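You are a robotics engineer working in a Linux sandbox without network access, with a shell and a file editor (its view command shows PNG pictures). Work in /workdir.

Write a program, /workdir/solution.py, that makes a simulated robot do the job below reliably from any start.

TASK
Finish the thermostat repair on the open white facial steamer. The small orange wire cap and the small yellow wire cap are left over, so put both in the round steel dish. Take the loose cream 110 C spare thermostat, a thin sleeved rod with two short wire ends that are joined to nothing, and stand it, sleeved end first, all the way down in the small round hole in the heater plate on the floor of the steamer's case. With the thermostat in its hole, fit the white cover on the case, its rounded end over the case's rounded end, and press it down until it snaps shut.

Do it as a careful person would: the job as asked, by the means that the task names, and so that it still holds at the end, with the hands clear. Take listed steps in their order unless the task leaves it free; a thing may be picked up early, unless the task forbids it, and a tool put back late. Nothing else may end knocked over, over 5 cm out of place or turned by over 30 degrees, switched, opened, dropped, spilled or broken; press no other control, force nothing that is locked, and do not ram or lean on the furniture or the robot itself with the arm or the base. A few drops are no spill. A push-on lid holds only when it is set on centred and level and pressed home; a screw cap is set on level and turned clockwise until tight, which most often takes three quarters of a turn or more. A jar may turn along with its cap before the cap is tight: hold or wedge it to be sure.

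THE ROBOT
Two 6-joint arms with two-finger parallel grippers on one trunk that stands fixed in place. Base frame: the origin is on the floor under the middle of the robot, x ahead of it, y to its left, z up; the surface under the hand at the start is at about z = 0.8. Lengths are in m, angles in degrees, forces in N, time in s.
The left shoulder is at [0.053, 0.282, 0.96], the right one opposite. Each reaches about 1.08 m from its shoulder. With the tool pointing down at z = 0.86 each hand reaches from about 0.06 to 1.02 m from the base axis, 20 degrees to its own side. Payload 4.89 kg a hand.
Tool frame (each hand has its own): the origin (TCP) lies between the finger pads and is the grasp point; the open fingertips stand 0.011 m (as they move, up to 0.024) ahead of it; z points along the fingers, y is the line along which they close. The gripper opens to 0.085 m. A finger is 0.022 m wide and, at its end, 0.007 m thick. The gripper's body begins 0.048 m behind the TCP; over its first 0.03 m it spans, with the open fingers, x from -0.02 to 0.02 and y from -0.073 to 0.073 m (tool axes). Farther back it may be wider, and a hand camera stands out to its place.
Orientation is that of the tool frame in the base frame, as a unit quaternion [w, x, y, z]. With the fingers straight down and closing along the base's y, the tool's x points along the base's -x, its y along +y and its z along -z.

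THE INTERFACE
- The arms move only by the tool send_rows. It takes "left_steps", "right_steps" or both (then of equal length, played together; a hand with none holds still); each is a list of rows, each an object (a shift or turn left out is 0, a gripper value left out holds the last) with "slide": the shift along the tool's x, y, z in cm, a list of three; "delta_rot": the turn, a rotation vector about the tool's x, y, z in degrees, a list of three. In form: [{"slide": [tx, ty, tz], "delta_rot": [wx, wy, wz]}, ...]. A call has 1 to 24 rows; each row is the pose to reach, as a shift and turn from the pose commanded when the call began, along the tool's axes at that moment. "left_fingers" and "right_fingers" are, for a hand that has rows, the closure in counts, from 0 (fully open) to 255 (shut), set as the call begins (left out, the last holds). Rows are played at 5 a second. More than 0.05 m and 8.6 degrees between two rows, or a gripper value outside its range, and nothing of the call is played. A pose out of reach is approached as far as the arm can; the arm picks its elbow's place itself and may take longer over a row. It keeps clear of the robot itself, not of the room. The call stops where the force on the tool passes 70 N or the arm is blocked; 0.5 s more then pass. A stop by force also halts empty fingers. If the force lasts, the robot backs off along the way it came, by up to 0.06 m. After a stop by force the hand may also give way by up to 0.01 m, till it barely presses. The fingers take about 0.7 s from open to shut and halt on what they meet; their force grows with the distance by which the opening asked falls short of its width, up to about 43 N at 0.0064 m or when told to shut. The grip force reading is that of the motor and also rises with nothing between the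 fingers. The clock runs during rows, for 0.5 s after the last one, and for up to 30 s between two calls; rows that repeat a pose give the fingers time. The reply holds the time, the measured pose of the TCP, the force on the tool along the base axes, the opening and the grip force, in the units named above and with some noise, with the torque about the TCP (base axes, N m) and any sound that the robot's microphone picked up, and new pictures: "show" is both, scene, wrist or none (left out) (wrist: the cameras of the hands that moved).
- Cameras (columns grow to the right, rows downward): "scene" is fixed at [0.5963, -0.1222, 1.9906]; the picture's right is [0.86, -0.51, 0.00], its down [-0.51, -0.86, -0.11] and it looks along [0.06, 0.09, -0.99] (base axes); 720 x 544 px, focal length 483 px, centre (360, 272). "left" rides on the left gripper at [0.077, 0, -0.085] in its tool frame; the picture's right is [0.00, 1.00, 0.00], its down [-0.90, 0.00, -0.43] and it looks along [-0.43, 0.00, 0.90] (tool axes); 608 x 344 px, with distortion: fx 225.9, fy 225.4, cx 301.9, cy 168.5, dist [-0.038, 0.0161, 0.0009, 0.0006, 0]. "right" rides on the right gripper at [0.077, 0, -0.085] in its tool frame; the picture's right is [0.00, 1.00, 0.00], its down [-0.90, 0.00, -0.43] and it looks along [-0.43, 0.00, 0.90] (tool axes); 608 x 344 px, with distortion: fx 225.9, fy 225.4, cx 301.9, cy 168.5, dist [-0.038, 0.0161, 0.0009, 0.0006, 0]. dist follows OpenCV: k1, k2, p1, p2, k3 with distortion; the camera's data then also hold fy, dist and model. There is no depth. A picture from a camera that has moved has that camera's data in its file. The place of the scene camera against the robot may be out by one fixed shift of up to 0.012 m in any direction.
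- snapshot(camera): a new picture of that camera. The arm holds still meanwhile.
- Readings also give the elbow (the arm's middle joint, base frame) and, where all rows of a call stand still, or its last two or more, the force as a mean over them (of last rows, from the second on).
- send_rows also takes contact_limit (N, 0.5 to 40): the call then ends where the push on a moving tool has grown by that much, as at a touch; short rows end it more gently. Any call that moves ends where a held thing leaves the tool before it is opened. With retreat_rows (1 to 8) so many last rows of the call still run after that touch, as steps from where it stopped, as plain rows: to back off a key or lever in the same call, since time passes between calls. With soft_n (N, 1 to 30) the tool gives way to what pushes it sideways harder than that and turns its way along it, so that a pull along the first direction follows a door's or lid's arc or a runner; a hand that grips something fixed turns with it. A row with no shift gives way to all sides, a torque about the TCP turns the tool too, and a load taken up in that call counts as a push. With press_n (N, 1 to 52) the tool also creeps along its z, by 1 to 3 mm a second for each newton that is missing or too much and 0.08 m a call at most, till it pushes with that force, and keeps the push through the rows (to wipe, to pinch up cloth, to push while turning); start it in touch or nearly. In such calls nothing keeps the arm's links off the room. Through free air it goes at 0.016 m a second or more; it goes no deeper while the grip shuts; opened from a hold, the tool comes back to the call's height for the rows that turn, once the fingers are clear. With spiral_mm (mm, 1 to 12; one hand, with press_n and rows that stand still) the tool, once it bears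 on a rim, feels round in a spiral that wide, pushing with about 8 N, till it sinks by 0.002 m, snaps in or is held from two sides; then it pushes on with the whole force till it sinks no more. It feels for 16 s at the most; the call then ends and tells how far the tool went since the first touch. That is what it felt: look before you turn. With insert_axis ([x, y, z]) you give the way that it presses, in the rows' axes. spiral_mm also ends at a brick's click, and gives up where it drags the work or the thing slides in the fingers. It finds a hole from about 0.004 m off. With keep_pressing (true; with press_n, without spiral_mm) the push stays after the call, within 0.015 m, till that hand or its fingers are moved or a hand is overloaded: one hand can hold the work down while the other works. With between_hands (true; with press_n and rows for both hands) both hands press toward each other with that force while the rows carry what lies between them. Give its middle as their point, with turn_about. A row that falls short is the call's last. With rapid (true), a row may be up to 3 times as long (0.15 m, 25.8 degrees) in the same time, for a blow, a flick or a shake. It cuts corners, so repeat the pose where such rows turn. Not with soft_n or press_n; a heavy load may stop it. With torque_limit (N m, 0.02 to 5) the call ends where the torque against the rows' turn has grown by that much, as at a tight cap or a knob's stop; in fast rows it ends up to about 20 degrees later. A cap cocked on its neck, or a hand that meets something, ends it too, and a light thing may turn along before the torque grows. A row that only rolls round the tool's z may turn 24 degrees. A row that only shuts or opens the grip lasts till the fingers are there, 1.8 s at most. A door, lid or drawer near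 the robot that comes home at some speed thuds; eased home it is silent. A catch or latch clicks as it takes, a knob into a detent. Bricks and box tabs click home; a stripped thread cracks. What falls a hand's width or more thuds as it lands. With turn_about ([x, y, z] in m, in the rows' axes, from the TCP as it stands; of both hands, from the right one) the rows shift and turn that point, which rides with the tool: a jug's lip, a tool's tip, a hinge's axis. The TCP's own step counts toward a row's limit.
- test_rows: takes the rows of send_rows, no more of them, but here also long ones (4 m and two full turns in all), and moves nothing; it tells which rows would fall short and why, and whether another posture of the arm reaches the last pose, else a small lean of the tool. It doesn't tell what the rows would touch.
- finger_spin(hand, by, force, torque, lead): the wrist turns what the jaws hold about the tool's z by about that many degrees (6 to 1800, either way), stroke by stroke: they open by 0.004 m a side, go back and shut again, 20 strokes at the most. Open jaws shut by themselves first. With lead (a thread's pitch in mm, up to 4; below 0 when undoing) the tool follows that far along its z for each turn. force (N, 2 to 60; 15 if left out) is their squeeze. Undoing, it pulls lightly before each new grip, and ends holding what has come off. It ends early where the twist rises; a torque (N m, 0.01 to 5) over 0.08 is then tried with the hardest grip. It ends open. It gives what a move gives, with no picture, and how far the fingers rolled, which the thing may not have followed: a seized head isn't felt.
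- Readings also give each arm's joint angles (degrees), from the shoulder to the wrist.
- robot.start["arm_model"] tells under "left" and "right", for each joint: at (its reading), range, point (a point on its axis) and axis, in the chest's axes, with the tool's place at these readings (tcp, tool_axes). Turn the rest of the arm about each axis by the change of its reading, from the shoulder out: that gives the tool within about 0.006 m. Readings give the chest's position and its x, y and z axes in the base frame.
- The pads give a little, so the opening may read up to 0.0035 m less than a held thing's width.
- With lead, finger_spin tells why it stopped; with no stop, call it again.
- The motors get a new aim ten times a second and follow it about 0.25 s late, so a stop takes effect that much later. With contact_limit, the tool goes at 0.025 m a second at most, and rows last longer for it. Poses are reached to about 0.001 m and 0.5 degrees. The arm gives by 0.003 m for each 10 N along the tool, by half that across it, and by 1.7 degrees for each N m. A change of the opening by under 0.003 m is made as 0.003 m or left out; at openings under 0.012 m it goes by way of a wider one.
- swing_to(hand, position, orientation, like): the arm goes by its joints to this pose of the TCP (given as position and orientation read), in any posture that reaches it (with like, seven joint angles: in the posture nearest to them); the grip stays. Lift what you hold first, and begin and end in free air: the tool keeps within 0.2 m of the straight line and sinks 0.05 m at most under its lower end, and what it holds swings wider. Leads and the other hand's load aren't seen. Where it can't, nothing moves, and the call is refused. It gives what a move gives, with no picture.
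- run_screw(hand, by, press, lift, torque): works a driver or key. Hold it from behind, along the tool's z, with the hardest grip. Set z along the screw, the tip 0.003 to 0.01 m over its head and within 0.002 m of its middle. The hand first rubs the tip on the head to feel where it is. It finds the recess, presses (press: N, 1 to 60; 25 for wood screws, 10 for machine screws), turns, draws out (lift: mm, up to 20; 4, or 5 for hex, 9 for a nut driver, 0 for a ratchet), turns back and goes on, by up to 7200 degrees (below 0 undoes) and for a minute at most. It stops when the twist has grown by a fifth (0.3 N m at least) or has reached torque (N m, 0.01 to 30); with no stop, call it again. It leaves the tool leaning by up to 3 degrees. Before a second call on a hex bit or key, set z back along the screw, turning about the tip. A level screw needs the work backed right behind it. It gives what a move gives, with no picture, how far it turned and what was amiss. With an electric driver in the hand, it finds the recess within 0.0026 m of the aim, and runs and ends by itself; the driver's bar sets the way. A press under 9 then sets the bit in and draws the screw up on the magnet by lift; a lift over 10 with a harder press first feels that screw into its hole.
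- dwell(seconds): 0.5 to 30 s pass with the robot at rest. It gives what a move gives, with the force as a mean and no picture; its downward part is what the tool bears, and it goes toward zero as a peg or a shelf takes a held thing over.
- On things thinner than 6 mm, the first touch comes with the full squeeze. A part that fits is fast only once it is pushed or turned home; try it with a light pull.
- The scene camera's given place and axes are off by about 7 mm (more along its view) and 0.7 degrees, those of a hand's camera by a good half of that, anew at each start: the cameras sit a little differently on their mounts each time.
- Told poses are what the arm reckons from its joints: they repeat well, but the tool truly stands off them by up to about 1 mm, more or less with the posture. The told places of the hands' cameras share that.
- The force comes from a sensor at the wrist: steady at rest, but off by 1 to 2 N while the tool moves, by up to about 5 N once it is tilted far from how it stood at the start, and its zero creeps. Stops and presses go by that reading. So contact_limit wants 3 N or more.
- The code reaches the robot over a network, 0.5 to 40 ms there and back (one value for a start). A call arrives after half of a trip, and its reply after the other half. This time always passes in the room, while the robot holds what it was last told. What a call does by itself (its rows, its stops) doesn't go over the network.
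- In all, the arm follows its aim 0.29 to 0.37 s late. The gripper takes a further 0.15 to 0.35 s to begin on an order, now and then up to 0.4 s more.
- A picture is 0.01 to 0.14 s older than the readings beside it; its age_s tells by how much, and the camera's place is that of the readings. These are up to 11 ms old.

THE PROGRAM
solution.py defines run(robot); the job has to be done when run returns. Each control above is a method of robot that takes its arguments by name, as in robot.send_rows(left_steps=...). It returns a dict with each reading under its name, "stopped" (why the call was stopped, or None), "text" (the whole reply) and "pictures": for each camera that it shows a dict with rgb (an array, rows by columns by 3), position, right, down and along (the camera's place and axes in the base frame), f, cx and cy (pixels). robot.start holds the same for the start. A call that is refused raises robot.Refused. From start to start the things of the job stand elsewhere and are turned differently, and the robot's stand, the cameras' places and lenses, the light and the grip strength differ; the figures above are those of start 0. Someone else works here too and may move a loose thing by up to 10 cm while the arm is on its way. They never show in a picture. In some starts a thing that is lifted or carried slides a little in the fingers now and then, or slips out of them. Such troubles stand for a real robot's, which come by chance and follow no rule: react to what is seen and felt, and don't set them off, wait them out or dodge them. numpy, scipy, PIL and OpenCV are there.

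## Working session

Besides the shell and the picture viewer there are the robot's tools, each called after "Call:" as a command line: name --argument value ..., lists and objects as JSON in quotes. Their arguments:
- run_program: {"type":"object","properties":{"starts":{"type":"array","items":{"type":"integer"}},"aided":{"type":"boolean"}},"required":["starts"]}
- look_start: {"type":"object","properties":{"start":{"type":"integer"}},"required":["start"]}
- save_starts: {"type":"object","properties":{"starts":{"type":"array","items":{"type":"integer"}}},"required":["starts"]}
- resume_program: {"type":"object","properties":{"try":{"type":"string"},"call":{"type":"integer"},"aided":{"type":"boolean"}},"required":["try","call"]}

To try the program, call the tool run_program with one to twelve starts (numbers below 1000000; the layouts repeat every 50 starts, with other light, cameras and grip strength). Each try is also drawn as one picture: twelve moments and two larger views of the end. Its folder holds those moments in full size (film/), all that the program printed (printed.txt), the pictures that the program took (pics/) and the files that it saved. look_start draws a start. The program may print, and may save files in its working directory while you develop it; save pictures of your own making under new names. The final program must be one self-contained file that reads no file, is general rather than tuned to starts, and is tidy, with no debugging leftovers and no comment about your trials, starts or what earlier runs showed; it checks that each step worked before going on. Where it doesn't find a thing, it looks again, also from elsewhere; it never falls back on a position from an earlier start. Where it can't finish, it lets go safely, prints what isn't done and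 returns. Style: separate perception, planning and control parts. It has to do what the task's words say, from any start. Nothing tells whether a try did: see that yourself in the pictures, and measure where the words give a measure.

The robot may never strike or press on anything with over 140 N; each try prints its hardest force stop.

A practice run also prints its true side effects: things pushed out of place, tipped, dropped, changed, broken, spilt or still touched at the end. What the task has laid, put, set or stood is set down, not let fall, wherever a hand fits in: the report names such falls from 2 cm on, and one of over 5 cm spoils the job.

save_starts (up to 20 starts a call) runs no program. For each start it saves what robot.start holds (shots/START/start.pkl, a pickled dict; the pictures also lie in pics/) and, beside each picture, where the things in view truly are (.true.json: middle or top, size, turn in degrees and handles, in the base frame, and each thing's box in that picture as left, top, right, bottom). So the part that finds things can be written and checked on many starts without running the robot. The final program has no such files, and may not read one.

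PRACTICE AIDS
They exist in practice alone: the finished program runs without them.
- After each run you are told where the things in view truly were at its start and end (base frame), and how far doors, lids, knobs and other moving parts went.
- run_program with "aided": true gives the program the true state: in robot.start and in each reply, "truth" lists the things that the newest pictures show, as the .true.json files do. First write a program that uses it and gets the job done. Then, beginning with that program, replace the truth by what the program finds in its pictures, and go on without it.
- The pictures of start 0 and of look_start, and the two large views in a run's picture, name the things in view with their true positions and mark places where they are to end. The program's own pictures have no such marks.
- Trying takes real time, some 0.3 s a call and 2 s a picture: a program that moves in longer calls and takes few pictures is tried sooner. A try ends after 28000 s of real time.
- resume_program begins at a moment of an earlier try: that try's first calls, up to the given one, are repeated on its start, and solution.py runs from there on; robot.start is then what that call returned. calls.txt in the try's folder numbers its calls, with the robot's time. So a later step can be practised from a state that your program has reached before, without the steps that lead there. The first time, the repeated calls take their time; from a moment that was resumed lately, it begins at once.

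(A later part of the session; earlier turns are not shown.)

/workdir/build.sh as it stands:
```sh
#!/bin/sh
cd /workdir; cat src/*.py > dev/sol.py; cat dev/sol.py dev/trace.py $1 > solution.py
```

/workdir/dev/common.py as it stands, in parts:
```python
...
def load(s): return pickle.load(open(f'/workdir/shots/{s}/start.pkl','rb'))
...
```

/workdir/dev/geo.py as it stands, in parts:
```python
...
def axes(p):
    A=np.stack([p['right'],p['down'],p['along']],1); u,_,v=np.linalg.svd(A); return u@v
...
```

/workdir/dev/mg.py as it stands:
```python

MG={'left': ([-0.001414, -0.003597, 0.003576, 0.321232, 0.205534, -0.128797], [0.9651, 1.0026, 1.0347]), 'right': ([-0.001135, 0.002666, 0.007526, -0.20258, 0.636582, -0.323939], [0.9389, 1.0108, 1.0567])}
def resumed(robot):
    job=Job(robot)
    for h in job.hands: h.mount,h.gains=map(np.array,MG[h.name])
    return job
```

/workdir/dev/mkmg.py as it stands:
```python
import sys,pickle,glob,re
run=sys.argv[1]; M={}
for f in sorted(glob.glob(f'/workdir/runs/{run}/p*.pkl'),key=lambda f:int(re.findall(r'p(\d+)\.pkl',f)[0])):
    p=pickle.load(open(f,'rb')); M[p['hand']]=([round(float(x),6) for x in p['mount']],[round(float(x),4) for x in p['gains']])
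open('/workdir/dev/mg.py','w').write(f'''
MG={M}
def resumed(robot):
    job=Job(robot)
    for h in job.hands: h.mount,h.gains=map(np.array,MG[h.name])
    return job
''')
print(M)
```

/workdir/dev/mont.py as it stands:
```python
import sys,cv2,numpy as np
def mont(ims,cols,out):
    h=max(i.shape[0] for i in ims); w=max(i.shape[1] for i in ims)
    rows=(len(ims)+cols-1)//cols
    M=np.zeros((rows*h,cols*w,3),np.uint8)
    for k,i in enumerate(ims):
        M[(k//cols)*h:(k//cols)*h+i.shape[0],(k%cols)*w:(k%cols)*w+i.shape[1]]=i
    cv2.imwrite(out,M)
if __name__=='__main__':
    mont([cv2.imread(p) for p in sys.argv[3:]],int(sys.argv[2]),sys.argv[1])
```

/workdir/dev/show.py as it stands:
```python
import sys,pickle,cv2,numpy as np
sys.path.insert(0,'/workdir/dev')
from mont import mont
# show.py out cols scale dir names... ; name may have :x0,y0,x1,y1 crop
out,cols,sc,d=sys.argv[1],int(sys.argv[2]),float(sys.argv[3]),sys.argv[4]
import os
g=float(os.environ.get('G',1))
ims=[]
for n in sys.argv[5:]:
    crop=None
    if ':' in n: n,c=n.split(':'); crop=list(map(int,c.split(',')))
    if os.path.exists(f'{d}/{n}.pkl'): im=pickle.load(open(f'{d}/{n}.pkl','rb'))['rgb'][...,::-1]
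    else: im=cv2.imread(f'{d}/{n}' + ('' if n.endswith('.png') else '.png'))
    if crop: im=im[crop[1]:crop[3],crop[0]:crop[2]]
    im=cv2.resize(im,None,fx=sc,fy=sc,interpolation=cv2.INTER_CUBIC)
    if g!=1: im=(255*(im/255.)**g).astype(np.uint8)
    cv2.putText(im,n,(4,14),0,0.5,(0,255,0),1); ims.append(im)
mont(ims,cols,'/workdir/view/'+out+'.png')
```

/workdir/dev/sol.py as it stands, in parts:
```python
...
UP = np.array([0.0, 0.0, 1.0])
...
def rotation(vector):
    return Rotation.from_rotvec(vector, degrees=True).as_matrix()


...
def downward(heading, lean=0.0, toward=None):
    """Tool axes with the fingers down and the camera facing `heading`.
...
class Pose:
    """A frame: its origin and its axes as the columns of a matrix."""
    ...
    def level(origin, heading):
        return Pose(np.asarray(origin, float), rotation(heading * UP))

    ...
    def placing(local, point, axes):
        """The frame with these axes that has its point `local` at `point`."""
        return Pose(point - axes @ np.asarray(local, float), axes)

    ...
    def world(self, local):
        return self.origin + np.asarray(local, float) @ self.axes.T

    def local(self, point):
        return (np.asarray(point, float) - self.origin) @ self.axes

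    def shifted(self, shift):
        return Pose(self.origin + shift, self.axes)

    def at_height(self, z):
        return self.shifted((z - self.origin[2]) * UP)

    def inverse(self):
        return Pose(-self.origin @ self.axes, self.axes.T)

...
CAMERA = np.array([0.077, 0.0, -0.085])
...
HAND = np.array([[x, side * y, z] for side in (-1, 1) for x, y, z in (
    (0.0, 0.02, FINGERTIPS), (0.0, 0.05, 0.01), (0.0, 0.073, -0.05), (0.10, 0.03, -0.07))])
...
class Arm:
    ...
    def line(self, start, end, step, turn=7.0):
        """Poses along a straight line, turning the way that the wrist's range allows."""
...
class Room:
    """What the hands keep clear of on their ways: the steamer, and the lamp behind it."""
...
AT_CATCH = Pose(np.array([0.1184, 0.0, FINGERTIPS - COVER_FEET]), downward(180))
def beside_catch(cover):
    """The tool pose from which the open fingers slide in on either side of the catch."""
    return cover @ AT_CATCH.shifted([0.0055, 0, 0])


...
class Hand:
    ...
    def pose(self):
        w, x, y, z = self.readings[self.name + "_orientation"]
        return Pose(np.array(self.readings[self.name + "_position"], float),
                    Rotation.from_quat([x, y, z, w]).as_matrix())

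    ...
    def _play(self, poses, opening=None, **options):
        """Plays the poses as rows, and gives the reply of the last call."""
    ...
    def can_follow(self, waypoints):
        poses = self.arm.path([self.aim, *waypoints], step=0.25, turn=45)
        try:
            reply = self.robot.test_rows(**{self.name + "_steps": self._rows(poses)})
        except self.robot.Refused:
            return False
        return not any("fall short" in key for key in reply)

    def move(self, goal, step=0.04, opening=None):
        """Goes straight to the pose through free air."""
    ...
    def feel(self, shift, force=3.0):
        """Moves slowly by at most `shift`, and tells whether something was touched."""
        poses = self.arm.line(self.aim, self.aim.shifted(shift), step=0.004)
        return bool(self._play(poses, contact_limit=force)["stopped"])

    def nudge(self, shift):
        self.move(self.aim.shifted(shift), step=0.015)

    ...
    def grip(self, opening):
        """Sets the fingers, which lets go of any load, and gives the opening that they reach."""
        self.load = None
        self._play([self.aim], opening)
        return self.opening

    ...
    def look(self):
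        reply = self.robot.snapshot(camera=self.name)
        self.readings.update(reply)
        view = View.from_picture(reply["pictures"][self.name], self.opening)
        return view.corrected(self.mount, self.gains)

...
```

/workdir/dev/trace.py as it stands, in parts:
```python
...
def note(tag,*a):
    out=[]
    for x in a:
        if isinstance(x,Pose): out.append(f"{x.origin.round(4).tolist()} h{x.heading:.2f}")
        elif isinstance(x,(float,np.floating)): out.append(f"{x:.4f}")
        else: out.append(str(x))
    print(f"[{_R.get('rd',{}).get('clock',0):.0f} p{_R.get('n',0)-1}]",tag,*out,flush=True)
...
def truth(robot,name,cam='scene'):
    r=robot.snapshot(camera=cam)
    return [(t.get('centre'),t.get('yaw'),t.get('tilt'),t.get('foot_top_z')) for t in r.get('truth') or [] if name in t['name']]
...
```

View /workdir/view/a.png

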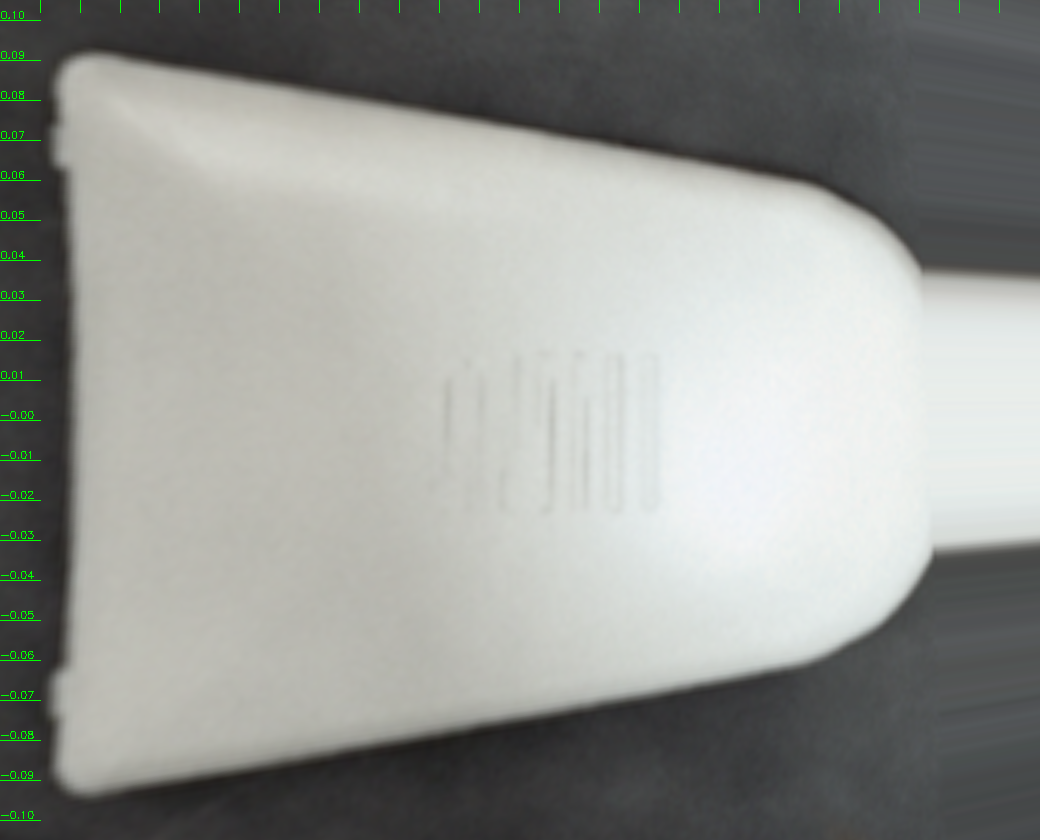

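```bash
cd /workdir && cat > dev/x.py <<'E'
def tcover(robot):
    t=truth(robot,'cover') or truth(robot,'cover','right')
    return t[0] if t else None
def run(robot):
    job=resumed(robot); h=job.hands[1]
    job.room=Room(Pose.level([0.6458,0.0934,0.945],90.12))
    for dz,push in ((-0.001,0.008),(-0.002,0.008),(-0.001,0.012),(-0.001,0.005),(0.0,0.008)):
        t=tcover(robot); cover=Pose.level([*t[0][:2],0.809],t[1]+180)@Pose.level([0.0049,0,0],0)
        h.move(beside_catch(cover).shifted(0.02*UP),opening=0.018)
        h.feel(-0.04*UP); z=h.pose.origin[2]
        note('touch',h.pose,h.readings['right_ft_force'])
        h._play([h.aim.at_height(z+dz)]*2)
        h._play(h.arm.line(h.aim,h.aim.shifted(-push*cover.axes[:,0]),0.003)+[h.aim.shifted(-push*cover.axes[:,0])])
        note('in',h.pose,h.readings['right_ft_force'])
        h.grip(0.0); rest=h.aim
        note('grip',h.pose,h.opening,h.readings['right_grasp_force'],h.readings['right_ft_force'],tcover(robot))
        h.nudge(0.12*UP)
        note('RESULT',dz,push,h.opening,h.readings['right_grasp_force'],tcover(robot))
        h.move(rest.shifted(0.004*UP),step=0.01); h.feel(-0.01*UP)
        h.grip(0.025); h.nudge(0.03*UP)
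E
./build.sh "dev/mg.py dev/x.py"
```

```text
(no output)
```

Call:
resume_program --try "021_start4" --call 211 --aided true

```text
start 4: the program crashed; ended at 331 s after 47 calls; force stops 0; side effects: none; picture: runs/025_start4/film.png
truly, at the start (base frame, m): wire cap middle [0.894, 0.416, 0.81], turned 96.0 degrees; steel parts dish middle [0.341, 0.13, 0.821], turned 152.0 degrees; wire cap middle [0.902, 0.377, 0.81], turned 79.0 degrees; spare thermostat middle [0.401, -0.05, 0.804], turned 90.0 degrees; heater hole top [0.673, 0.11, 0.819], turned -90.0 degrees; facial steamer middle [0.645, 0.092, 0.875], turned -90.0 degrees; white switch lead middle [0.605, 0.163, 0.9]; steamer power switch middle [0.542, 0.131, 0.884], turned to -25.0 degrees (shut -25.0, open 25.0); red wire middle [0.646, 0.14, 0.884]; blue wire middle [0.661, 0.164, 0.871]; heat knob middle [0.546, 0.076, 0.889], turned to 35.0 degrees (shut -35.0, open 35.0); heater wire middle [0.663, 0.148, 0.857]; insulating tape middle [0.65, 0.435, 0.814], turned 50.0 degrees; thermostat lead middle [0.599, 0.12, 0.842]; red wire splice middle [0.655, 0.102, 0.882], turned 106.0 degrees; thermostat lead middle [0.614, 0.096, 0.861]
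truly, at the end (base frame, m): wire cap middle [0.333, 0.115, 0.819], turned 64.0 degrees; steel parts dish middle [0.341, 0.13, 0.821], turned 152.0 degrees; wire cap middle [0.349, 0.145, 0.819], turned 64.0 degrees; spare thermostat middle [0.673, 0.109, 0.85], turned -169.0 degrees; heater hole top [0.673, 0.11, 0.819], turned -90.0 degrees; facial steamer middle [0.645, 0.092, 0.875], turned -90.0 degrees; soldering station dial middle [0.915, -0.12, 0.839], turned to 0.0 degrees (shut 0.0, open 270.0); soldering iron middle [0.975, -0.114, 0.898], turned 0.0 degrees; steamer cover middle [0.854, -0.333, 0.816], turned -80.0 degrees; soldering station middle [0.975, -0.12, 0.853], turned -90.0 degrees; steam nozzle middle [0.645, -0.15, 0.87], turned to 0.0 degrees (shut 0.0, open 90.0); soldering iron lead middle [1.0, -0.384, 0.813]; insulation offcut middle [0.595, -0.295, 0.802], turned 110.0 degrees; bit screwdriver middle [0.829, 0.07, 0.817], turned 104.0 degrees; work lamp switch middle [0.975, -0.41, 1.121], turned to 25.0 degrees (shut -25.0, open 25.0); soldering station cord middle [1.011, 0.068, 0.811]
truly, parts that move: steamer power switch turns from -25 (shut) to 25 (open) degrees: -25 at the start, -25 to -25 on the way, -25 at the end; heat knob turns from -35 (shut) to 35 (open) degrees: 35 at the start, 35 to 35 on the way, 35 at the end; steam nozzle turns from 0 (shut) to 90 (open) degrees: 0 at the start, 0 to 0 on the way, 0 at the end; work lamp switch turns from -25 (shut) to 25 (open) degrees: 25 at the start, 25 to 25 on the way, 25 at the end; breaker test button slides from 0 (shut) to 2 (open) mm: -0 at the start, -0 to -0 on the way, -0 at the end; outlet breaker turns from -25 (shut) to 25 (open) degrees: 25 at the start, 25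 to 25 on the way, 25 at the end; soldering station dial turns from 0 (shut) to 270 (open) degrees: 0 at the start, 0 to 0 on the way, 0 at the end
09, 0.8249] h97.87 0.0100 26.5000 [0.7, 1.5, 2.8] ([0.852, -0.328, 0.816], -82.0, 0, [0.8, 0.832])
[282 p-1] RESULT -0.0010 0.0080 0.0100 25.3000 ([0.85, -0.323, 0.888], -82.0, 24, [0.827, 0.95])
[292 p-1] touch [0.8329, -0.2009, 0.8248] h99.01 [-0.3, 0.1, 1.5]
[294 p-1]    off right [ 0.  -0.1  1.9] [0.8329, -0.2009, 0.8247] h99.01 [6.2, 51.7, 0.0, 61.8, 113.3, 90.0, 87.2] [-0.8, -0.2, 4.7] 2 () {}
[295 p-1]    off right [-0.4  1.2  1.8] [0.8337, -0.2075, 0.8246] h99.08 [5.7, 51.6, 0.0, 62.1, 113.5, 89.8, 86.6] [-0.6, 2.8, 4.4] 4 () {}
[295 p-1] in [0.8337, -0.2075, 0.8246] h99.08 [-0.6, 2.8, 4.4]
[296 p-1]    off right [-0.   0.7  1.9] [0.8341, -0.208, 0.8247] h99.08 [5.6, 51.5, 0.0, 62.2, 113.7, 89.9, 86.5] [-1.1, 1.8, 5.0] 1 (0.0,) {}
[296 p-1] grip [0.8341, -0.208, 0.8247] h99.08 0.0100 25.9000 [-1.1, 1.8, 5.0] ([0.853, -0.328, 0.816], -81.0, 0, [0.8, 0.832])
[299 p-1] RESULT -0.0020 0.0080 0.0100 25.5000 ([0.851, -0.318, 0.874], -81.0, 31, [0.801, 0.947])
[309 p-1] touch [0.8321, -0.2013, 0.8246] h99.82 [0.1, 0.1, 0.9]
[312 p-1] in [0.8335, -0.2129, 0.8248] h99.82 [0.0, 1.8, 2.8]
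[313 p-1] grip [0.8338, -0.2135, 0.8249] h99.82 0.0100 25.7000 [0.2, -0.1, 3.4] ([0.854, -0.332, 0.816], -80.0, 0, [0.8, 0.832])
[316 p-1] RESULT -0.0010 0.0120 0.0100 25.8000 ([0.853, -0.325, 0.883], -80.0, 27, [0.817, 0.949])
[326 p-1] touch [0.8332, -0.2053, 0.8247] h99.82 [-0.1, -0.2, 1.5]
[328 p-1] in [0.8336, -0.2098, 0.8248] h99.90 [0.1, 2.1, 3.1]
[330 p-1] grip [0.8339, -0.2102, 0.8249] h99.98 0.0100 25.6000 [1.0, 1.2, 2.6] ([0.855, -0.332, 0.816], -80.0, 0, [0.8, 0.832])
[331 p-1]    ! right stopped in row 6 (right hand): the held thing left the tool; the commanded pose is now the measured one None [0.8342, -0.21, 0.9002] h99.98 0.0000
Traceback (most recent call last):
  File "solution.py", line 1433, in run
    h.nudge(0.12*UP)
    ~~~~~~~^^^^^^^^^
  File "solution.py", line 994, in nudge
    self.move(self.aim.shifted(shift), step=0.015)
    ~~~~~~~~~^^^^^^^^^^^^^^^^^^^^^^^^^^^^^^^^^^^^^
  File "solution.py", line 951, in move
    raise Trouble(f"the {self.name} hand was stopped: {reply['stopped']}")
<run_path>.Trouble: the right hand was stopped: stopped in row 6 (right hand): the held thing left the tool; the commanded pose is now the measured one
```

```bash
cd /workdir
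python3 - <<'E'
import json,glob
seen={}
for f in glob.glob('shots/0/pics/*.true.json')+glob.glob('runs/0*_start0/pics/*.true.json'):
    try: d=json.load(open(f))
    except: continue
    for t in d['things']:
        k=(t['name'],tuple(round(x,1) for x in (t.get('centre') or t.get('top'))))
        if k not in seen: seen[k]={a:b for a,b in t.items() if a not in('box','corners')}
for k,t in sorted(seen.items()): 
    c=t.get('centre') or t.get('top')
    if c[1]<0.05 and not (0.54<c[0]<0.7 and -0.1<c[1]): print(t)
E
python3 dev/show.py a 1 2 runs/021_start4/film 00_0s
```

```text
{'name': 'spare thermostat', 'centre': [0.401, -0.15, 0.804], 'size': [0.007, 0.007, 0.062], 'yaw': 90.0, 'tilt': 90, 'foot_top_z': [0.8, 0.807]}
{'name': 'steam nozzle', 'centre': [0.645, -0.25, 0.87], 'handles': [[0.645, -0.316, 0.903]], 'moves': 'turns', 'axis': [0.0, -1.0, 0.0], 'pivot': [0.645, -0.19, 0.867], 'now': 0.0, 'shut_open': [0.0, 90.0]}
{'name': 'steel parts dish', 'centre': [0.394, 0.026, 0.821], 'size': [0.15, 0.146, 0.042], 'yaw': -82.0, 'tilt': 0, 'foot_top_z': [0.8, 0.842]}
```

View /workdir/start0/pics/000_scene.png

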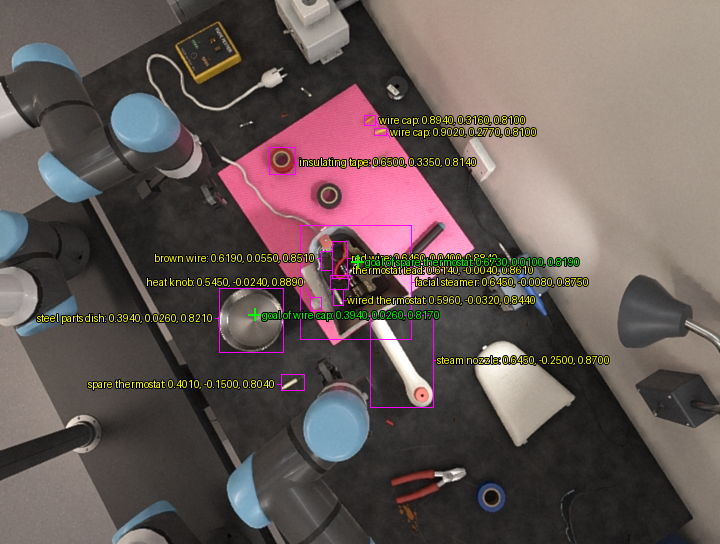

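```bash
cd /workdir && cat > dev/x.py <<'E'
def tcover(robot):
    t=truth(robot,'cover') or truth(robot,'cover','right')
    return t[0] if t else None
HEEL=np.array([-0.113,0,-0.009])
def pitched(cover,th,slide=0.0):
    return Pose.placing(HEEL,cover.world(HEEL+[slide*0.22*(1-np.cos(np.radians(th))),0,0]),cover.axes@rotation([0,-th,0]))
def run(robot):
    job=resumed(robot); h=job.hands[1]
    job.room=Room(Pose.level([0.6458,0.0934,0.945],90.12))
    for th in (65,50,35):
        t=tcover(robot); cover=Pose.level([*t[0][:2],0.809],t[1]+180)@Pose.level([0.0049,0,0],0)
        h.move(beside_catch(cover).shifted(0.02*UP),opening=0.018)
        h.feel(-0.04*UP); z=h.pose.origin[2]
        h._play([h.aim.at_height(z)]*2)
        push=0.009
        h._play(h.arm.line(h.aim,h.aim.shifted(-push*cover.axes[:,0]),0.003)+[h.aim.shifted(-push*cover.axes[:,0])])
        h.grip(0.0); rest=h.aim
        cover=rest@AT_CATCH.inverse()
        note('grip',h.pose,h.opening,h.readings['right_grasp_force'],h.readings['right_ft_force'],tcover(robot))
        ps=[pitched(cover,a,1.0)@AT_CATCH for a in np.arange(0,th+1,5)]
        h._play(ps[1:]+ps[-1:])
        note('pitched',h.pose,h.readings['right_joint angles'],h.opening,tcover(robot))
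        h.nudge(0.08*UP)
        r=robot.dwell(seconds=1)
        note('RESULT',th,h.opening,r['right_wrist_torque'],tcover(robot))
        h.nudge(-0.08*UP)
        h._play(ps[::-1][1:]+ps[:1])
        note('down',h.opening,tcover(robot))
        h.grip(0.025); h.nudge(0.03*UP)
E
./build.sh "dev/mg.py dev/x.py"
```

```text
(no output)
```

Call:
resume_program --try "021_start4" --call 211 --aided true

```text
start 4: the program crashed; ended at 287 s after 14 calls; force stops 0; side effects: none; picture: runs/026_start4/film.png
truly, at the start (base frame, m): wire cap middle [0.894, 0.416, 0.81], turned 96.0 degrees; steel parts dish middle [0.341, 0.13, 0.821], turned 152.0 degrees; wire cap middle [0.902, 0.377, 0.81], turned 79.0 degrees; spare thermostat middle [0.401, -0.05, 0.804], turned 90.0 degrees; heater hole top [0.673, 0.11, 0.819], turned -90.0 degrees; facial steamer middle [0.645, 0.092, 0.875], turned -90.0 degrees; white switch lead middle [0.605, 0.163, 0.9]; steamer power switch middle [0.542, 0.131, 0.884], turned to -25.0 degrees (shut -25.0, open 25.0); red wire middle [0.646, 0.14, 0.884]; blue wire middle [0.661, 0.164, 0.871]; heat knob middle [0.546, 0.076, 0.889], turned to 35.0 degrees (shut -35.0, open 35.0); heater wire middle [0.663, 0.148, 0.857]; insulating tape middle [0.65, 0.435, 0.814], turned 50.0 degrees; thermostat lead middle [0.599, 0.12, 0.842]; red wire splice middle [0.655, 0.102, 0.882], turned 106.0 degrees; thermostat lead middle [0.614, 0.096, 0.861]
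truly, at the end (base frame, m): wire cap middle [0.333, 0.115, 0.819], turned 64.0 degrees; steel parts dish middle [0.341, 0.13, 0.821], turned 152.0 degrees; wire cap middle [0.349, 0.145, 0.819], turned 64.0 degrees; heater hole top [0.673, 0.11, 0.819], turned -90.0 degrees; facial steamer middle [0.645, 0.092, 0.875], turned -90.0 degrees; soldering station dial middle [0.915, -0.12, 0.839], turned to 0.0 degrees (shut 0.0, open 270.0); steamer cover middle [0.852, -0.332, 0.816], turned -82.0 degrees; soldering iron middle [0.975, -0.114, 0.898], turned 0.0 degrees; soldering station middle [0.975, -0.12, 0.853], turned -90.0 degrees; steam nozzle middle [0.645, -0.15, 0.87], turned to 0.0 degrees (shut 0.0, open 90.0); soldering iron lead middle [1.0, -0.384, 0.813]; insulation offcut middle [0.595, -0.295, 0.802], turned 110.0 degrees; bit screwdriver middle [0.829, 0.07, 0.817], turned 104.0 degrees; work lamp switch middle [0.975, -0.41, 1.121], turned to 25.0 degrees (shut -25.0, open 25.0); soldering station cord middle [1.011, 0.068, 0.811]; insulating tape middle [0.665, -0.51, 0.809], turned -20.0 degrees
truly, parts that move: steamer power switch turns from -25 (shut) to 25 (open) degrees: -25 at the start, -25 to -25 on the way, -25 at the end; heat knob turns from -35 (shut) to 35 (open) degrees: 35 at the start, 35 to 35 on the way, 35 at the end; soldering station dial turns from 0 (shut) to 270 (open) degrees: 0 at the start, 0 to 0 on the way, 0 at the end; steam nozzle turns from 0 (shut) to 90 (open) degrees: 0 at the start, 0 to 0 on the way, 0 at the end; work lamp switch turns from -25 (shut) to 25 (open) degrees: 25 at the start, 25 to 25 on the way, 25 at the end
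[280 p-1] grip [0.8354, -0.2094, 0.8248] h97.87 0.0100 25.8000 [-0.5, 0.5, 0.7] ([0.852, -0.329, 0.816], -82.0, 0, [0.8, 0.832])
[282 p-1]    ! right stopped in row 5 (right hand): the held thing left the tool; the commanded pose is now the measured one None [0.8375, -0.2197, 0.9118] h97.88 0.0000
[282 p-1]    off right [0.4 2.1 0.3] [0.8375, -0.2197, 0.9118] h97.88 [-2.0, 46.8, 0.0, 59.3, 102.1, 67.5, 79.4] [0.1, 0.7, 0.0] 14 () {}
[282 p-1] pitched [0.8375, -0.2197, 0.9118] h97.88 [-2.0, 46.8, 0.0, 59.3, 102.1, 67.5, 79.4] 0.0000 ([0.852, -0.332, 0.816], -82.0, 0, [0.8, 0.832])
[284 p-1] RESULT 65 0.0000 [-0.07, 0.08, 0.07] ([0.852, -0.332, 0.816], -82.0, 0, [0.8, 0.832])
[287 p-1]    off right [  2.1 -10.5  86.6] [0.8374, -0.2199, 0.9114] h97.85 [-2.0, 46.9, 0.0, 59.3, 102.0, 67.5, 79.3] [0.0, 0.4, 0.2] 14 () {}
Traceback (most recent call last):
  File "solution.py", line 914, in _play
    reply = self.robot.send_rows(**{self.name + "_steps": self._rows(part)}, **options)
Refused: row 1 steps farther than a row can; nothing moved

The above exception was the direct cause of the following exception:

Traceback (most recent call last):
  File "solution.py", line 1443, in run
    h._play(ps[::-1][1:]+ps[:1])
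    ~~~~~~~^^^^^^^^^^^^^^^^^^^^^
  File "solution.py", line 1390, in _play2
    try: return _play0(s,*a,**k)
                ~~~~~~^^^^^^^^^^
  File "solution.py", line 916, in _play
    raise Trouble(f"the {self.name} arm refused a move: {refusal}") from refusal
<run_path>.Trouble: the right arm refused a move: row 1 steps farther than a row can; nothing moved
```

```bash
cd /workdir && cat > dev/x.py <<'E'
def tcover(robot):
    t=truth(robot,'cover') or truth(robot,'cover','right')
    return t[0] if t else None
def run(robot):
    job=resumed(robot); h=job.hands[1]
    print([t for t in robot.snapshot(camera='scene')['truth'] if 'cover' in t['name']])
    job.room=Room(Pose.level([0.6458,0.0934,0.945],90.12))
    t=tcover(robot); cover=Pose.level([*t[0][:2],0.809],t[1]+180)@Pose.level([0.0049,0,0],0)
    h.move(beside_catch(cover).shifted(0.02*UP),opening=0.018)
    h.feel(-0.04*UP); z=h.pose.origin[2]
    h._play([h.aim.at_height(z+0.001)]*2)
    ax=cover.axes[:,0]
    h._play(h.arm.line(h.aim,h.aim.shifted(-0.012*ax),0.003)+[h.aim.shifted(-0.012*ax)]*2)
    base=h.pose; note('wall',base,tcover(robot))
    for d in (8,7,6,5,4,3,2):
        h._play([base.shifted(d*0.001*ax)]*3)
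        w=h.grip(0.003); note('d',d,((h.pose.origin-base.origin)@ax*1e3).round(2),w,h.readings['right_grasp_force'],tcover(robot))
        if d==3: h.look()
        h.grip(0.018)
    for up in (16,14,13,12,11,10,8):
        h._play([base.shifted(0.001*ax+(up-1)*0.001*UP)]*3)
        w=h.grip(0.003); note('up',up,((h.pose.origin[2]-z)*1e3).round(2),w,h.readings['right_grasp_force'],tcover(robot))
        h.grip(0.018)
    h._play([base.shifted(0.001*ax)]*3)
    h._play([base.shifted(0.02*ax+0.02*UP)]*2)
    h.grip(0.085)
    h._play([base.shifted(0.04*ax+0.03*UP)]*2)
    h.look()
    h.nudge(0.1*UP)
    nose=cover.world([0.11,0,0])
    for hd,lean,d in ((0,50,0.15),(-40,50,0.15)):
        g=Pose.placing(CAMERA+d*np.array([-0.2,0,0.98]),nose,downward(hd,lean))
        note('g',g,g.world(HAND)[:,2].min())
        if h.can_follow([g.shifted(0.1*UP),g]):
            h.move(g.shifted(0.1*UP)); h.move(g); h.look(); h.move(g.shifted(0.1*UP))
        break
E
./build.sh "dev/mg.py dev/x.py"
```

```text
(no output)
```

Call:
resume_program --try "021_start4" --call 211 --aided true

```text
start 4: the program ran to its end; ended at 347 s after 75 calls; force stops 0; side effects: none; picture: runs/027_start4/film.png
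truly, at the start (base frame, m): wire cap middle [0.894, 0.416, 0.81], turned 96.0 degrees; steel parts dish middle [0.341, 0.13, 0.821], turned 152.0 degrees; wire cap middle [0.902, 0.377, 0.81], turned 79.0 degrees; spare thermostat middle [0.401, -0.05, 0.804], turned 90.0 degrees; heater hole top [0.673, 0.11, 0.819], turned -90.0 degrees; facial steamer middle [0.645, 0.092, 0.875], turned -90.0 degrees; white switch lead middle [0.605, 0.163, 0.9]; steamer power switch middle [0.542, 0.131, 0.884], turned to -25.0 degrees (shut -25.0, open 25.0); red wire middle [0.646, 0.14, 0.884]; blue wire middle [0.661, 0.164, 0.871]; heat knob middle [0.546, 0.076, 0.889], turned to 35.0 degrees (shut -35.0, open 35.0); heater wire middle [0.663, 0.148, 0.857]; insulating tape middle [0.65, 0.435, 0.814], turned 50.0 degrees; thermostat lead middle [0.599, 0.12, 0.842]; red wire splice middle [0.655, 0.102, 0.882], turned 106.0 degrees; thermostat lead middle [0.614, 0.096, 0.861]
truly, at the end (base frame, m): wire cap middle [0.333, 0.115, 0.819], turned 64.0 degrees; steel parts dish middle [0.341, 0.13, 0.821], turned 152.0 degrees; wire cap middle [0.349, 0.145, 0.819], turned 64.0 degrees; heater hole top [0.673, 0.11, 0.819], turned -90.0 degrees; facial steamer middle [0.645, 0.092, 0.875], turned -90.0 degrees; soldering iron middle [0.975, -0.114, 0.898], turned 0.0 degrees; soldering station dial middle [0.915, -0.12, 0.839], turned to 0.0 degrees (shut 0.0, open 270.0); steamer cover middle [0.854, -0.331, 0.816], turned -83.0 degrees; steam nozzle middle [0.645, -0.15, 0.87], turned to 0.0 degrees (shut 0.0, open 90.0); soldering station middle [0.975, -0.12, 0.853], turned -90.0 degrees; work lamp switch middle [0.975, -0.41, 1.121], turned to 25.0 degrees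 (shut -25.0, open 25.0); soldering iron lead middle [1.0, -0.384, 0.813]; bit screwdriver middle [0.829, 0.07, 0.817], turned 104.0 degrees; red wire splice middle [0.656, 0.1, 0.882], turned 106.0 degrees; soldering station cord middle [1.011, 0.068, 0.811]; pliers middle [0.559, -0.418, 0.808], turned -15.0 degrees
truly, parts that move: steamer power switch turns from -25 (shut) to 25 (open) degrees: -25 at the start, -25 to -25 on the way, -25 at the end; heat knob turns from -35 (shut) to 35 (open) degrees: 35 at the start, 35 to 35 on the way, 35 at the end; soldering station dial turns from 0 (shut) to 270 (open) degrees: 0 at the start, 0 to 0 on the way, 0 at the end; steam nozzle turns from 0 (shut) to 90 (open) degrees: 0 at the start, 0 to 0 on the way, 0 at the end; work lamp switch turns from -25 (shut) to 25 (open) degrees: 25 at the start, 25 to 25 on the way, 25 at the end
[{'name': 'steamer cover', 'centre': [0.852, -0.328, 0.816], 'size': [0.23, 0.177, 0.032], 'yaw': -82.0, 'tilt': 0, 'foot_top_z': [0.8, 0.832]}]
[280 p-1] wall [0.8362, -0.212, 0.8257] h98.28 ([0.852, -0.33, 0.816], -82.0, 0, [0.8, 0.832])
[282 p-1] d 8 7.3500 0.0032 0.1000 ([0.852, -0.33, 0.816], -82.0, 0, [0.8, 0.832])
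[286 p-1] d 7 6.4600 0.0040 0.0000 ([0.852, -0.331, 0.816], -82.0, 0, [0.8, 0.832])
[290 p-1] d 6 5.6400 0.0100 16.6000 ([0.853, -0.331, 0.816], -82.0, 0, [0.8, 0.832])
[294 p-1] d 5 4.3400 0.0100 21.4000 ([0.852, -0.331, 0.816], -82.0, 0, [0.8, 0.832])
[297 p-1] d 4 3.6600 0.0100 21.7000 ([0.852, -0.331, 0.816], -82.0, 0, [0.8, 0.832])
[301 p-1] d 3 2.7600 0.0100 21.0000 ([0.852, -0.331, 0.816], -82.0, 0, [0.8, 0.832])
[305 p0] d 2 1.7400 0.0100 20.6000 ([0.852, -0.331, 0.816], -82.0, 0, [0.8, 0.832])
[308 p0] up 16 15.5000 0.0032 0.0000 ([0.852, -0.331, 0.816], -82.0, 0, [0.8, 0.832])
[312 p0] up 14 13.6000 0.0024 0.2000 ([0.852, -0.331, 0.816], -82.0, 0, [0.8, 0.832])
[316 p0] up 13 12.6000 0.0027 0.1000 ([0.852, -0.331, 0.816], -82.0, 0, [0.8, 0.832])
[320 p0] up 12 11.9000 0.0036 0.1000 ([0.853, -0.331, 0.816], -82.0, 0, [0.8, 0.832])
[324 p0] up 11 11.5000 0.0000 0.1000 ([0.853, -0.331, 0.816], -82.0, 0, [0.8, 0.832])
[327 p0]    off right [0.7 0.2 1.8] [0.8368, -0.2108, 0.8365] h98.19 [5.4, 51.0, 0.0, 61.3, 112.3, 89.7, 87.2] [-0.5, 0.1, 3.9] 3 () {}
[328 p0]    off right [0.8 0.2 1.8] [0.8369, -0.2108, 0.8365] h98.28 [5.4, 51.0, 0.0, 61.3, 112.4, 89.8, 87.2] [-0.3, 0.4, 4.7] 1 (0.003,) {}
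[328 p0] up 10 11.7000 0.0036 0.1000 ([0.854, -0.331, 0.816], -82.0, 0, [0.8, 0.832])
[330 p0]    off right [0.7 0.  1.8] [0.8368, -0.211, 0.8365] h98.19 [5.3, 51.1, 0.0, 61.0, 111.9, 89.5, 87.1] [-0.7, 0.8, 4.7] 1 (0.018,) {}
[331 p0]    off right [0.9 0.1 3.6] [0.837, -0.2109, 0.8363] h98.19 [5.3, 51.0, 0.0, 61.3, 112.3, 89.5, 87.1] [-0.3, 0.7, 8.2] 3 () {}
[332 p0]    off right [1.6 0.1 3.7] [0.8377, -0.2109, 0.8364] h98.28 [5.4, 51.0, 0.0, 61.5, 112.9, 89.7, 87.1] [2.0, 0.9, 8.1] 1 (0.003,) {}
[332 p0] up 8 11.6000 0.0040 1.0000 ([0.854, -0.331, 0.816], -83.0, 0, [0.8, 0.832])
[334 p0]    off right [1.4 0.1 3.7] [0.8375, -0.2109, 0.8364] h98.28 [5.4, 50.9, 0.0, 61.7, 113.0, 89.7, 87.1] [-0.1, 0.8, 0.1] 1 (0.018,) {}
[341 p1] g [0.8187, -0.2142, 0.8849] h180.00 0.8532
```

```bash
cd /workdir && grep -h ' rod \|gripped\|depth\|bottom' runs/017_start0/printed.txt runs/021_start*/printed.txt | cut -c1-150; cat > dev/x.py <<'E'
def tcover(robot):
    t=truth(robot,'cover') or truth(robot,'cover','right')
    return t[0] if t else None
HEEL=np.array([-0.113,0,-0.009])
def pitched(cover,th,slide=0.0):
    return Pose.placing(HEEL,cover.world(HEEL+[slide*0.22*(1-np.cos(np.radians(th))),0,0]),cover.axes@rotation([0,-th,0]))
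def rel(h,t):
    c=Pose(np.array(t[0]),rotation((t[1]+180)*UP)@rotation([0,-t[2],0]))
    return (c.local(h.pose.world([0,0,0.024]))*1e3).round(1)
def run(robot):
    job=resumed(robot); h=job.hands[1]
    job.room=Room(Pose.level([0.6458,0.0934,0.945],90.12))
    for th in (60,):
        t=tcover(robot); cover=Pose.level([*t[0][:2],0.809],t[1]+180)@Pose.level([0.0049,0,0],0)
        h.move(beside_catch(cover).shifted(0.02*UP),opening=0.018)
        h.feel(-0.04*UP); z=h.pose.origin[2]
        h._play([h.aim.at_height(z)]*2)
        push=0.009
        h._play(h.arm.line(h.aim,h.aim.shifted(-push*cover.axes[:,0]),0.003)+[h.aim.shifted(-push*cover.axes[:,0])])
        h.grip(0.0); rest=h.aim
        cover=rest@AT_CATCH.inverse()
        t=tcover(robot)
        note('grip',h.pose,h.opening,h.readings['right_grasp_force'],h.readings['right_ft_force'],t,rel(h,t))
        for a in np.arange(3,th+1,3):
            p=pitched(cover,a,1.0)@AT_CATCH
            h._play([p,p]); t=tcover(robot)
            note('a',a,h.opening,h.readings['right_ft_force'],h.readings['right_wrist_torque'],t,rel(h,t))
            if h.opening<0.005: return
        for k in range(3):
            h.nudge(0.02*UP); t=tcover(robot)
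            note('up',h.opening,h.readings['right_ft_force'],h.readings['right_wrist_torque'],t,rel(h,t))
E
./build.sh "dev/mg.py dev/x.py"
```

```text
[120 p29] gripped [0.8928, 0.3163, 0.8288] h-174.73 0.0096
[157 p33] gripped [0.9011, 0.2779, 0.8287] h168.64 0.0096
[201 p38] gripped [0.3821, -0.1505, 0.8248] h-179.89 0.0065
[220 p39] rod [0.0068, -0.0001, 0.0451] h179.75 0.8318 [-0.1059  0.0002 -0.0436]
[239 p42] depth [0.68, 0.011, 0.8878] h-169.09 0.0313 [0. 0. 0.]
[280 p47] gripped [0.8352, -0.3117, 0.8252] h98.03 0.0099
[113 p27] gripped [0.8931, 0.2669, 0.8299] h-174.27 0.0096
[147 p30] gripped [0.9004, 0.2264, 0.8299] h168.29 0.0096
[186 p34] gripped [0.3834, -0.2007, 0.8247] h-179.31 0.0068
[206 p35] rod [0.0062, -0.0, 0.0494] h-90.46 0.8969 [0. 0. 0.]
[227 p36] depth [0.6793, -0.0391, 0.8932] h-168.75 0.0302 [0. 0. 0.]
[228 p36] bottom 0.0302
[270 p39] gripped [0.8365, -0.3616, 0.8244] h98.11 0.0100
[305 p41] gripped [0.8367, -0.3652, 0.8242] h98.19 0.0100
[341 p43] gripped [0.8053, -0.3612, 0.8242] h97.54 0.0100
[385 p44] gripped [0.6434, 0.0602, 0.9704] h90.00 0.0100
[114 p26] gripped [0.9013, 0.3773, 0.8293] h168.52 0.0096
[151 p29] gripped [0.8939, 0.4172, 0.8296] h-173.93 0.0096
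[194 p33] gripped [0.385, -0.0507, 0.825] h179.89 0.0068
[214 p34] rod [0.0041, 0.0, 0.051] h-90.05 0.8686 [0. 0. 0.]
[235 p35] depth [0.6776, 0.11, 0.9064] h-169.09 0.0186 [0. 0. 0.]
[236 p35] bottom 0.0286
[280 p38] gripped [0.8373, -0.2114, 0.825] h98.27 0.0100
[160 p36] gripped [0.9511, 0.2249, 0.8327] h168.17 0.0096
[195 p39] gripped [0.9453, 0.2659, 0.8309] h-173.93 0.0096
[237 p43] gripped [0.4322, -0.1998, 0.8246] h-179.66 0.0067
[256 p44] rod [0.0073, 0.0, 0.0498] h93.19 0.8626 [0. 0. 0.]
[281 p45] depth [0.7307, -0.0405, 0.8925] h-169.22 0.0313 [0. 0. 0.]
[282 p45] bottom 0.0313
[335 p48] gripped [0.885, -0.3601, 0.8237] h98.44 0.0100
[371 p49] gripped [0.6918, 0.0616, 0.9701] h90.16 0.0100
```

Call:
resume_program --try "021_start4" --call 211 --aided true

```text
start 4: the program ran to its end; ended at 305 s after 54 calls; force stops 0; side effects: steamer/cap is still touched; picture: runs/028_start4/film.png
truly, at the start (base frame, m): wire cap middle [0.894, 0.416, 0.81], turned 96.0 degrees; steel parts dish middle [0.341, 0.13, 0.821], turned 152.0 degrees; wire cap middle [0.902, 0.377, 0.81], turned 79.0 degrees; spare thermostat middle [0.401, -0.05, 0.804], turned 90.0 degrees; heater hole top [0.673, 0.11, 0.819], turned -90.0 degrees; facial steamer middle [0.645, 0.092, 0.875], turned -90.0 degrees; white switch lead middle [0.605, 0.163, 0.9]; steamer power switch middle [0.542, 0.131, 0.884], turned to -25.0 degrees (shut -25.0, open 25.0); red wire middle [0.646, 0.14, 0.884]; blue wire middle [0.661, 0.164, 0.871]; heat knob middle [0.546, 0.076, 0.889], turned to 35.0 degrees (shut -35.0, open 35.0); heater wire middle [0.663, 0.148, 0.857]; insulating tape middle [0.65, 0.435, 0.814], turned 50.0 degrees; thermostat lead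 middle [0.599, 0.12, 0.842]; red wire splice middle [0.655, 0.102, 0.882], turned 106.0 degrees; thermostat lead middle [0.614, 0.096, 0.861]
truly, at the end (base frame, m): wire cap middle [0.333, 0.115, 0.819], turned 64.0 degrees; steel parts dish middle [0.341, 0.13, 0.821], turned 152.0 degrees; wire cap middle [0.349, 0.145, 0.819], turned 64.0 degrees; spare thermostat middle [0.673, 0.109, 0.85], turned -169.0 degrees; heater hole top [0.673, 0.11, 0.819], turned -90.0 degrees; facial steamer middle [0.645, 0.092, 0.875], turned -90.0 degrees; steamer cover middle [0.846, -0.291, 0.967], turned -82.0 degrees; work lamp switch middle [0.975, -0.41, 1.121], turned to 25.0 degrees (shut -25.0, open 25.0); soldering iron middle [0.975, -0.114, 0.898], turned 0.0 degrees; soldering station dial middle [0.915, -0.12, 0.839], turned to 0.0 degrees (shut 0.0, open 270.0); soldering station middle [0.975, -0.12, 0.853], turned -90.0 degrees; steam nozzle middle [0.645, -0.15, 0.87], turned to 0.0 degrees (shut 0.0, open 90.0); soldering iron lead middle [1.0, -0.384, 0.813]; steamer cord middle [0.544, 0.591, 0.807]; insulation offcut middle [0.55, -0.25, 0.802], turned 30.0 degrees; bit screwdriver middle [0.829, 0.07, 0.817], turned 104.0 degrees
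truly, parts that move: steamer power switch turns from -25 (shut) to 25 (open) degrees: -25 at the start, -25 to -25 on the way, -25 at the end; heat knob turns from -35 (shut) to 35 (open) degrees: 35 at the start, 35 to 35 on the way, 35 at the end; soldering station dial turns from 0 (shut) to 270 (open) degrees: 0 at the start, 0 to 0 on the way, 0 at the end; steam nozzle turns from 0 (shut) to 90 (open) degrees: 0 at the start, 0 to 0 on the way, 0 at the end; work lamp switch turns from -25 (shut) to 25 (open) degrees: 25 at the start, 25 to 25 on the way, 25 at the end
a 33 0.0100 [0.1, 0.9, -0.1] [-0.11, 0.11, 0.07] ([0.851, -0.321, 0.875], -82.0, 32, [0.8, 0.95]) [121.3  -1.1 -14.4]
[292 p-1]    off right [ 1.5 -1.2  0.1] [0.8391, -0.2267, 0.9563] h97.95 [-5.9, 46.4, 0.0, 56.0, 92.5, 55.0, 73.0] [-0.2, 0.3, -0.7] 2 () {}
[292 p-1] a 36 0.0100 [-0.2, 0.3, -0.7] [0.01, 0.01, 0.06] ([0.851, -0.319, 0.88], -82.0, 35, [0.8, 0.959]) [120.5  -1.1 -14.9]
[293 p-1] a 39 0.0100 [0.0, 0.3, -0.8] [0.05, 0.06, 0.1] ([0.851, -0.316, 0.884], -82.0, 38, [0.8, 0.967]) [120.7  -0.3 -15.4]
[294 p-1]    off right [ 0.9 -1.2 -0.6] [0.8389, -0.2294, 0.9729] h98.06 [-7.5, 46.6, 0.0, 54.6, 87.7, 49.7, 69.5] [0.2, 0.5, -0.9] 2 () {}
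[294 p-1] a 42 0.0100 [0.2, 0.5, -0.9] [0.04, 0.11, 0.11] ([0.85, -0.314, 0.888], -82.0, 41, [0.8, 0.975]) [120.6  -0.8 -15.9]
[295 p-1] a 45 0.0100 [0.1, 0.7, -1.0] [0.01, 0.09, 0.1] ([0.85, -0.31, 0.891], -82.0, 44, [0.8, 0.983]) [121.   -0.4 -15.3]
[296 p-1]    off right [ 1.2 -1.4 -0. ] [0.8395, -0.2322, 0.9888] h98.05 [-8.9, 47.1, 0.0, 52.9, 82.2, 44.6, 65.6] [0.1, 0.6, -0.7] 2 () {}
[296 p-1] a 48 0.0100 [0.1, 0.6, -0.7] [-0.03, 0.1, 0.11] ([0.849, -0.307, 0.895], -82.0, 47, [0.8, 0.99]) [120.5  -1.  -15.2]
[297 p-1] a 51 0.0100 [-0.1, 0.4, 0.2] [-0.13, 0.1, 0.08] ([0.849, -0.304, 0.898], -82.0, 50, [0.8, 0.996]) [121.2  -0.4 -16.3]
[298 p-1] a 54 0.0100 [0.0, 0.7, -0.6] [0.01, 0.11, 0.1] ([0.848, -0.3, 0.901], -82.0, 53, [0.8, 1.002]) [121.1  -0.8 -16.6]
[300 p-1]    off right [ 0.9 -1.3  0.2] [0.8398, -0.2357, 1.0081] h98.02 [-10.8, 48.7, 0.0, 49.6, 72.0, 37.2, 58.1] [-0.3, 0.7, -0.6] 2 () {}
[300 p-1] a 57 0.0100 [-0.3, 0.7, -0.6] [-0.05, 0.08, 0.09] ([0.848, -0.296, 0.904], -82.0, 55, [0.8, 1.008]) [121.1  -0.3 -14.1]
[300 p-1]    off right [ 1.1 -1.1 -0.5] [0.8401, -0.2367, 1.0127] h98.11 [-11.2, 49.4, 0.0, 48.5, 68.3, 35.1, 55.2] [0.2, 0.5, -0.8] 2 () {}
[300 p-1] a 60 0.0100 [0.2, 0.5, -0.8] [-0.03, 0.11, 0.18] ([0.847, -0.292, 0.906], -82.0, 58, [0.8, 1.012]) [120.8  -0.9 -14.7]
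[302 p-1]    off right [ 1.1 -0.8 -0.8] [0.8401, -0.2364, 1.0324] h98.10 [-11.2, 49.0, 0.0, 46.3, 65.7, 35.1, 55.2] [-0.2, 0.6, -1.0] 3 (None,) {}
[303 p-1] up 0.0100 [-0.2, 0.6, -1.1] [0.01, 0.09, 0.1] ([0.846, -0.291, 0.927], -82.0, 58, [0.821, 1.033]) [121.1  -0.8 -15.1]
[304 p-1] up 0.0100 [-0.2, 0.6, -0.9] [-0.03, 0.08, 0.1] ([0.846, -0.291, 0.947], -82.0, 58, [0.841, 1.053]) [120.8  -0.9 -14.5]
[305 p-1] up 0.0100 [-0.3, 0.5, -1.1] [0.01, 0.08, 0.1] ([0.846, -0.291, 0.967], -82.0, 58, [0.861, 1.073]) [120.6  -1.1 -14.7]
```

```bash
cd /workdir && cat > dev/x.py <<'E'
def tcover(robot):
    t=truth(robot,'cover') or truth(robot,'cover','right')
    return t[0] if t else None
HEEL=np.array([-0.113,0,-0.009])
def pitched(cover,th,slide=0.0):
    return Pose.placing(HEEL,cover.world(HEEL+[slide*0.22*(1-np.cos(np.radians(th))),0,0]),cover.axes@rotation([0,-th,0]))
def rel(h,t):
    c=Pose(np.array(t[0]),rotation((t[1]+180)*UP)@rotation([0,-t[2],0]))
    return (c.local(h.pose.world([0,0,0.024]))*1e3).round(1)
_note=note
def note(tag,*a):
    if 'off' not in tag: _note(tag,*a)
def run(robot):
    job=resumed(robot); h=job.hands[1]
    job.room=Room(Pose.level([0.6458,0.0934,0.945],90.12))
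    for th,st in ((60,5),)*5+((60,2.5),)*5:
        t=tcover(robot); cover=Pose.level([*t[0][:2],0.809],t[1]+180)@Pose.level([0.0049,0,0],0)
        h.move(beside_catch(cover).shifted(0.02*UP),opening=0.018)
        h.feel(-0.04*UP); z=h.pose.origin[2]
        h._play([h.aim.at_height(z)]*2)
        push=0.009
        h._play(h.arm.line(h.aim,h.aim.shifted(-push*cover.axes[:,0]),0.003)+[h.aim.shifted(-push*cover.axes[:,0])])
        h.grip(0.0); rest=h.aim
        cover=rest@AT_CATCH.inverse()
        t=tcover(robot); r0=rel(h,t)
        ps=[pitched(cover,a,1.0)@AT_CATCH for a in np.arange(0,th+1,st)]
        h._play(ps[1:]); t=tcover(robot)
        note('pitched',st,r0,h.opening,t[2],rel(h,t))
        if h.opening<0.005: continue
        h.nudge(0.08*UP); t=tcover(robot)
        note('  up',h.opening,t[2],rel(h,t))
        h.nudge(-0.08*UP)
        h._play(ps[::-1][1:]); t=tcover(robot)
        note('  down',h.opening,t[2],rel(h,t))
        h.grip(0.025); h.nudge(0.03*UP)
E
./build.sh "dev/mg.py dev/x.py"
```

```text
(no output)
```

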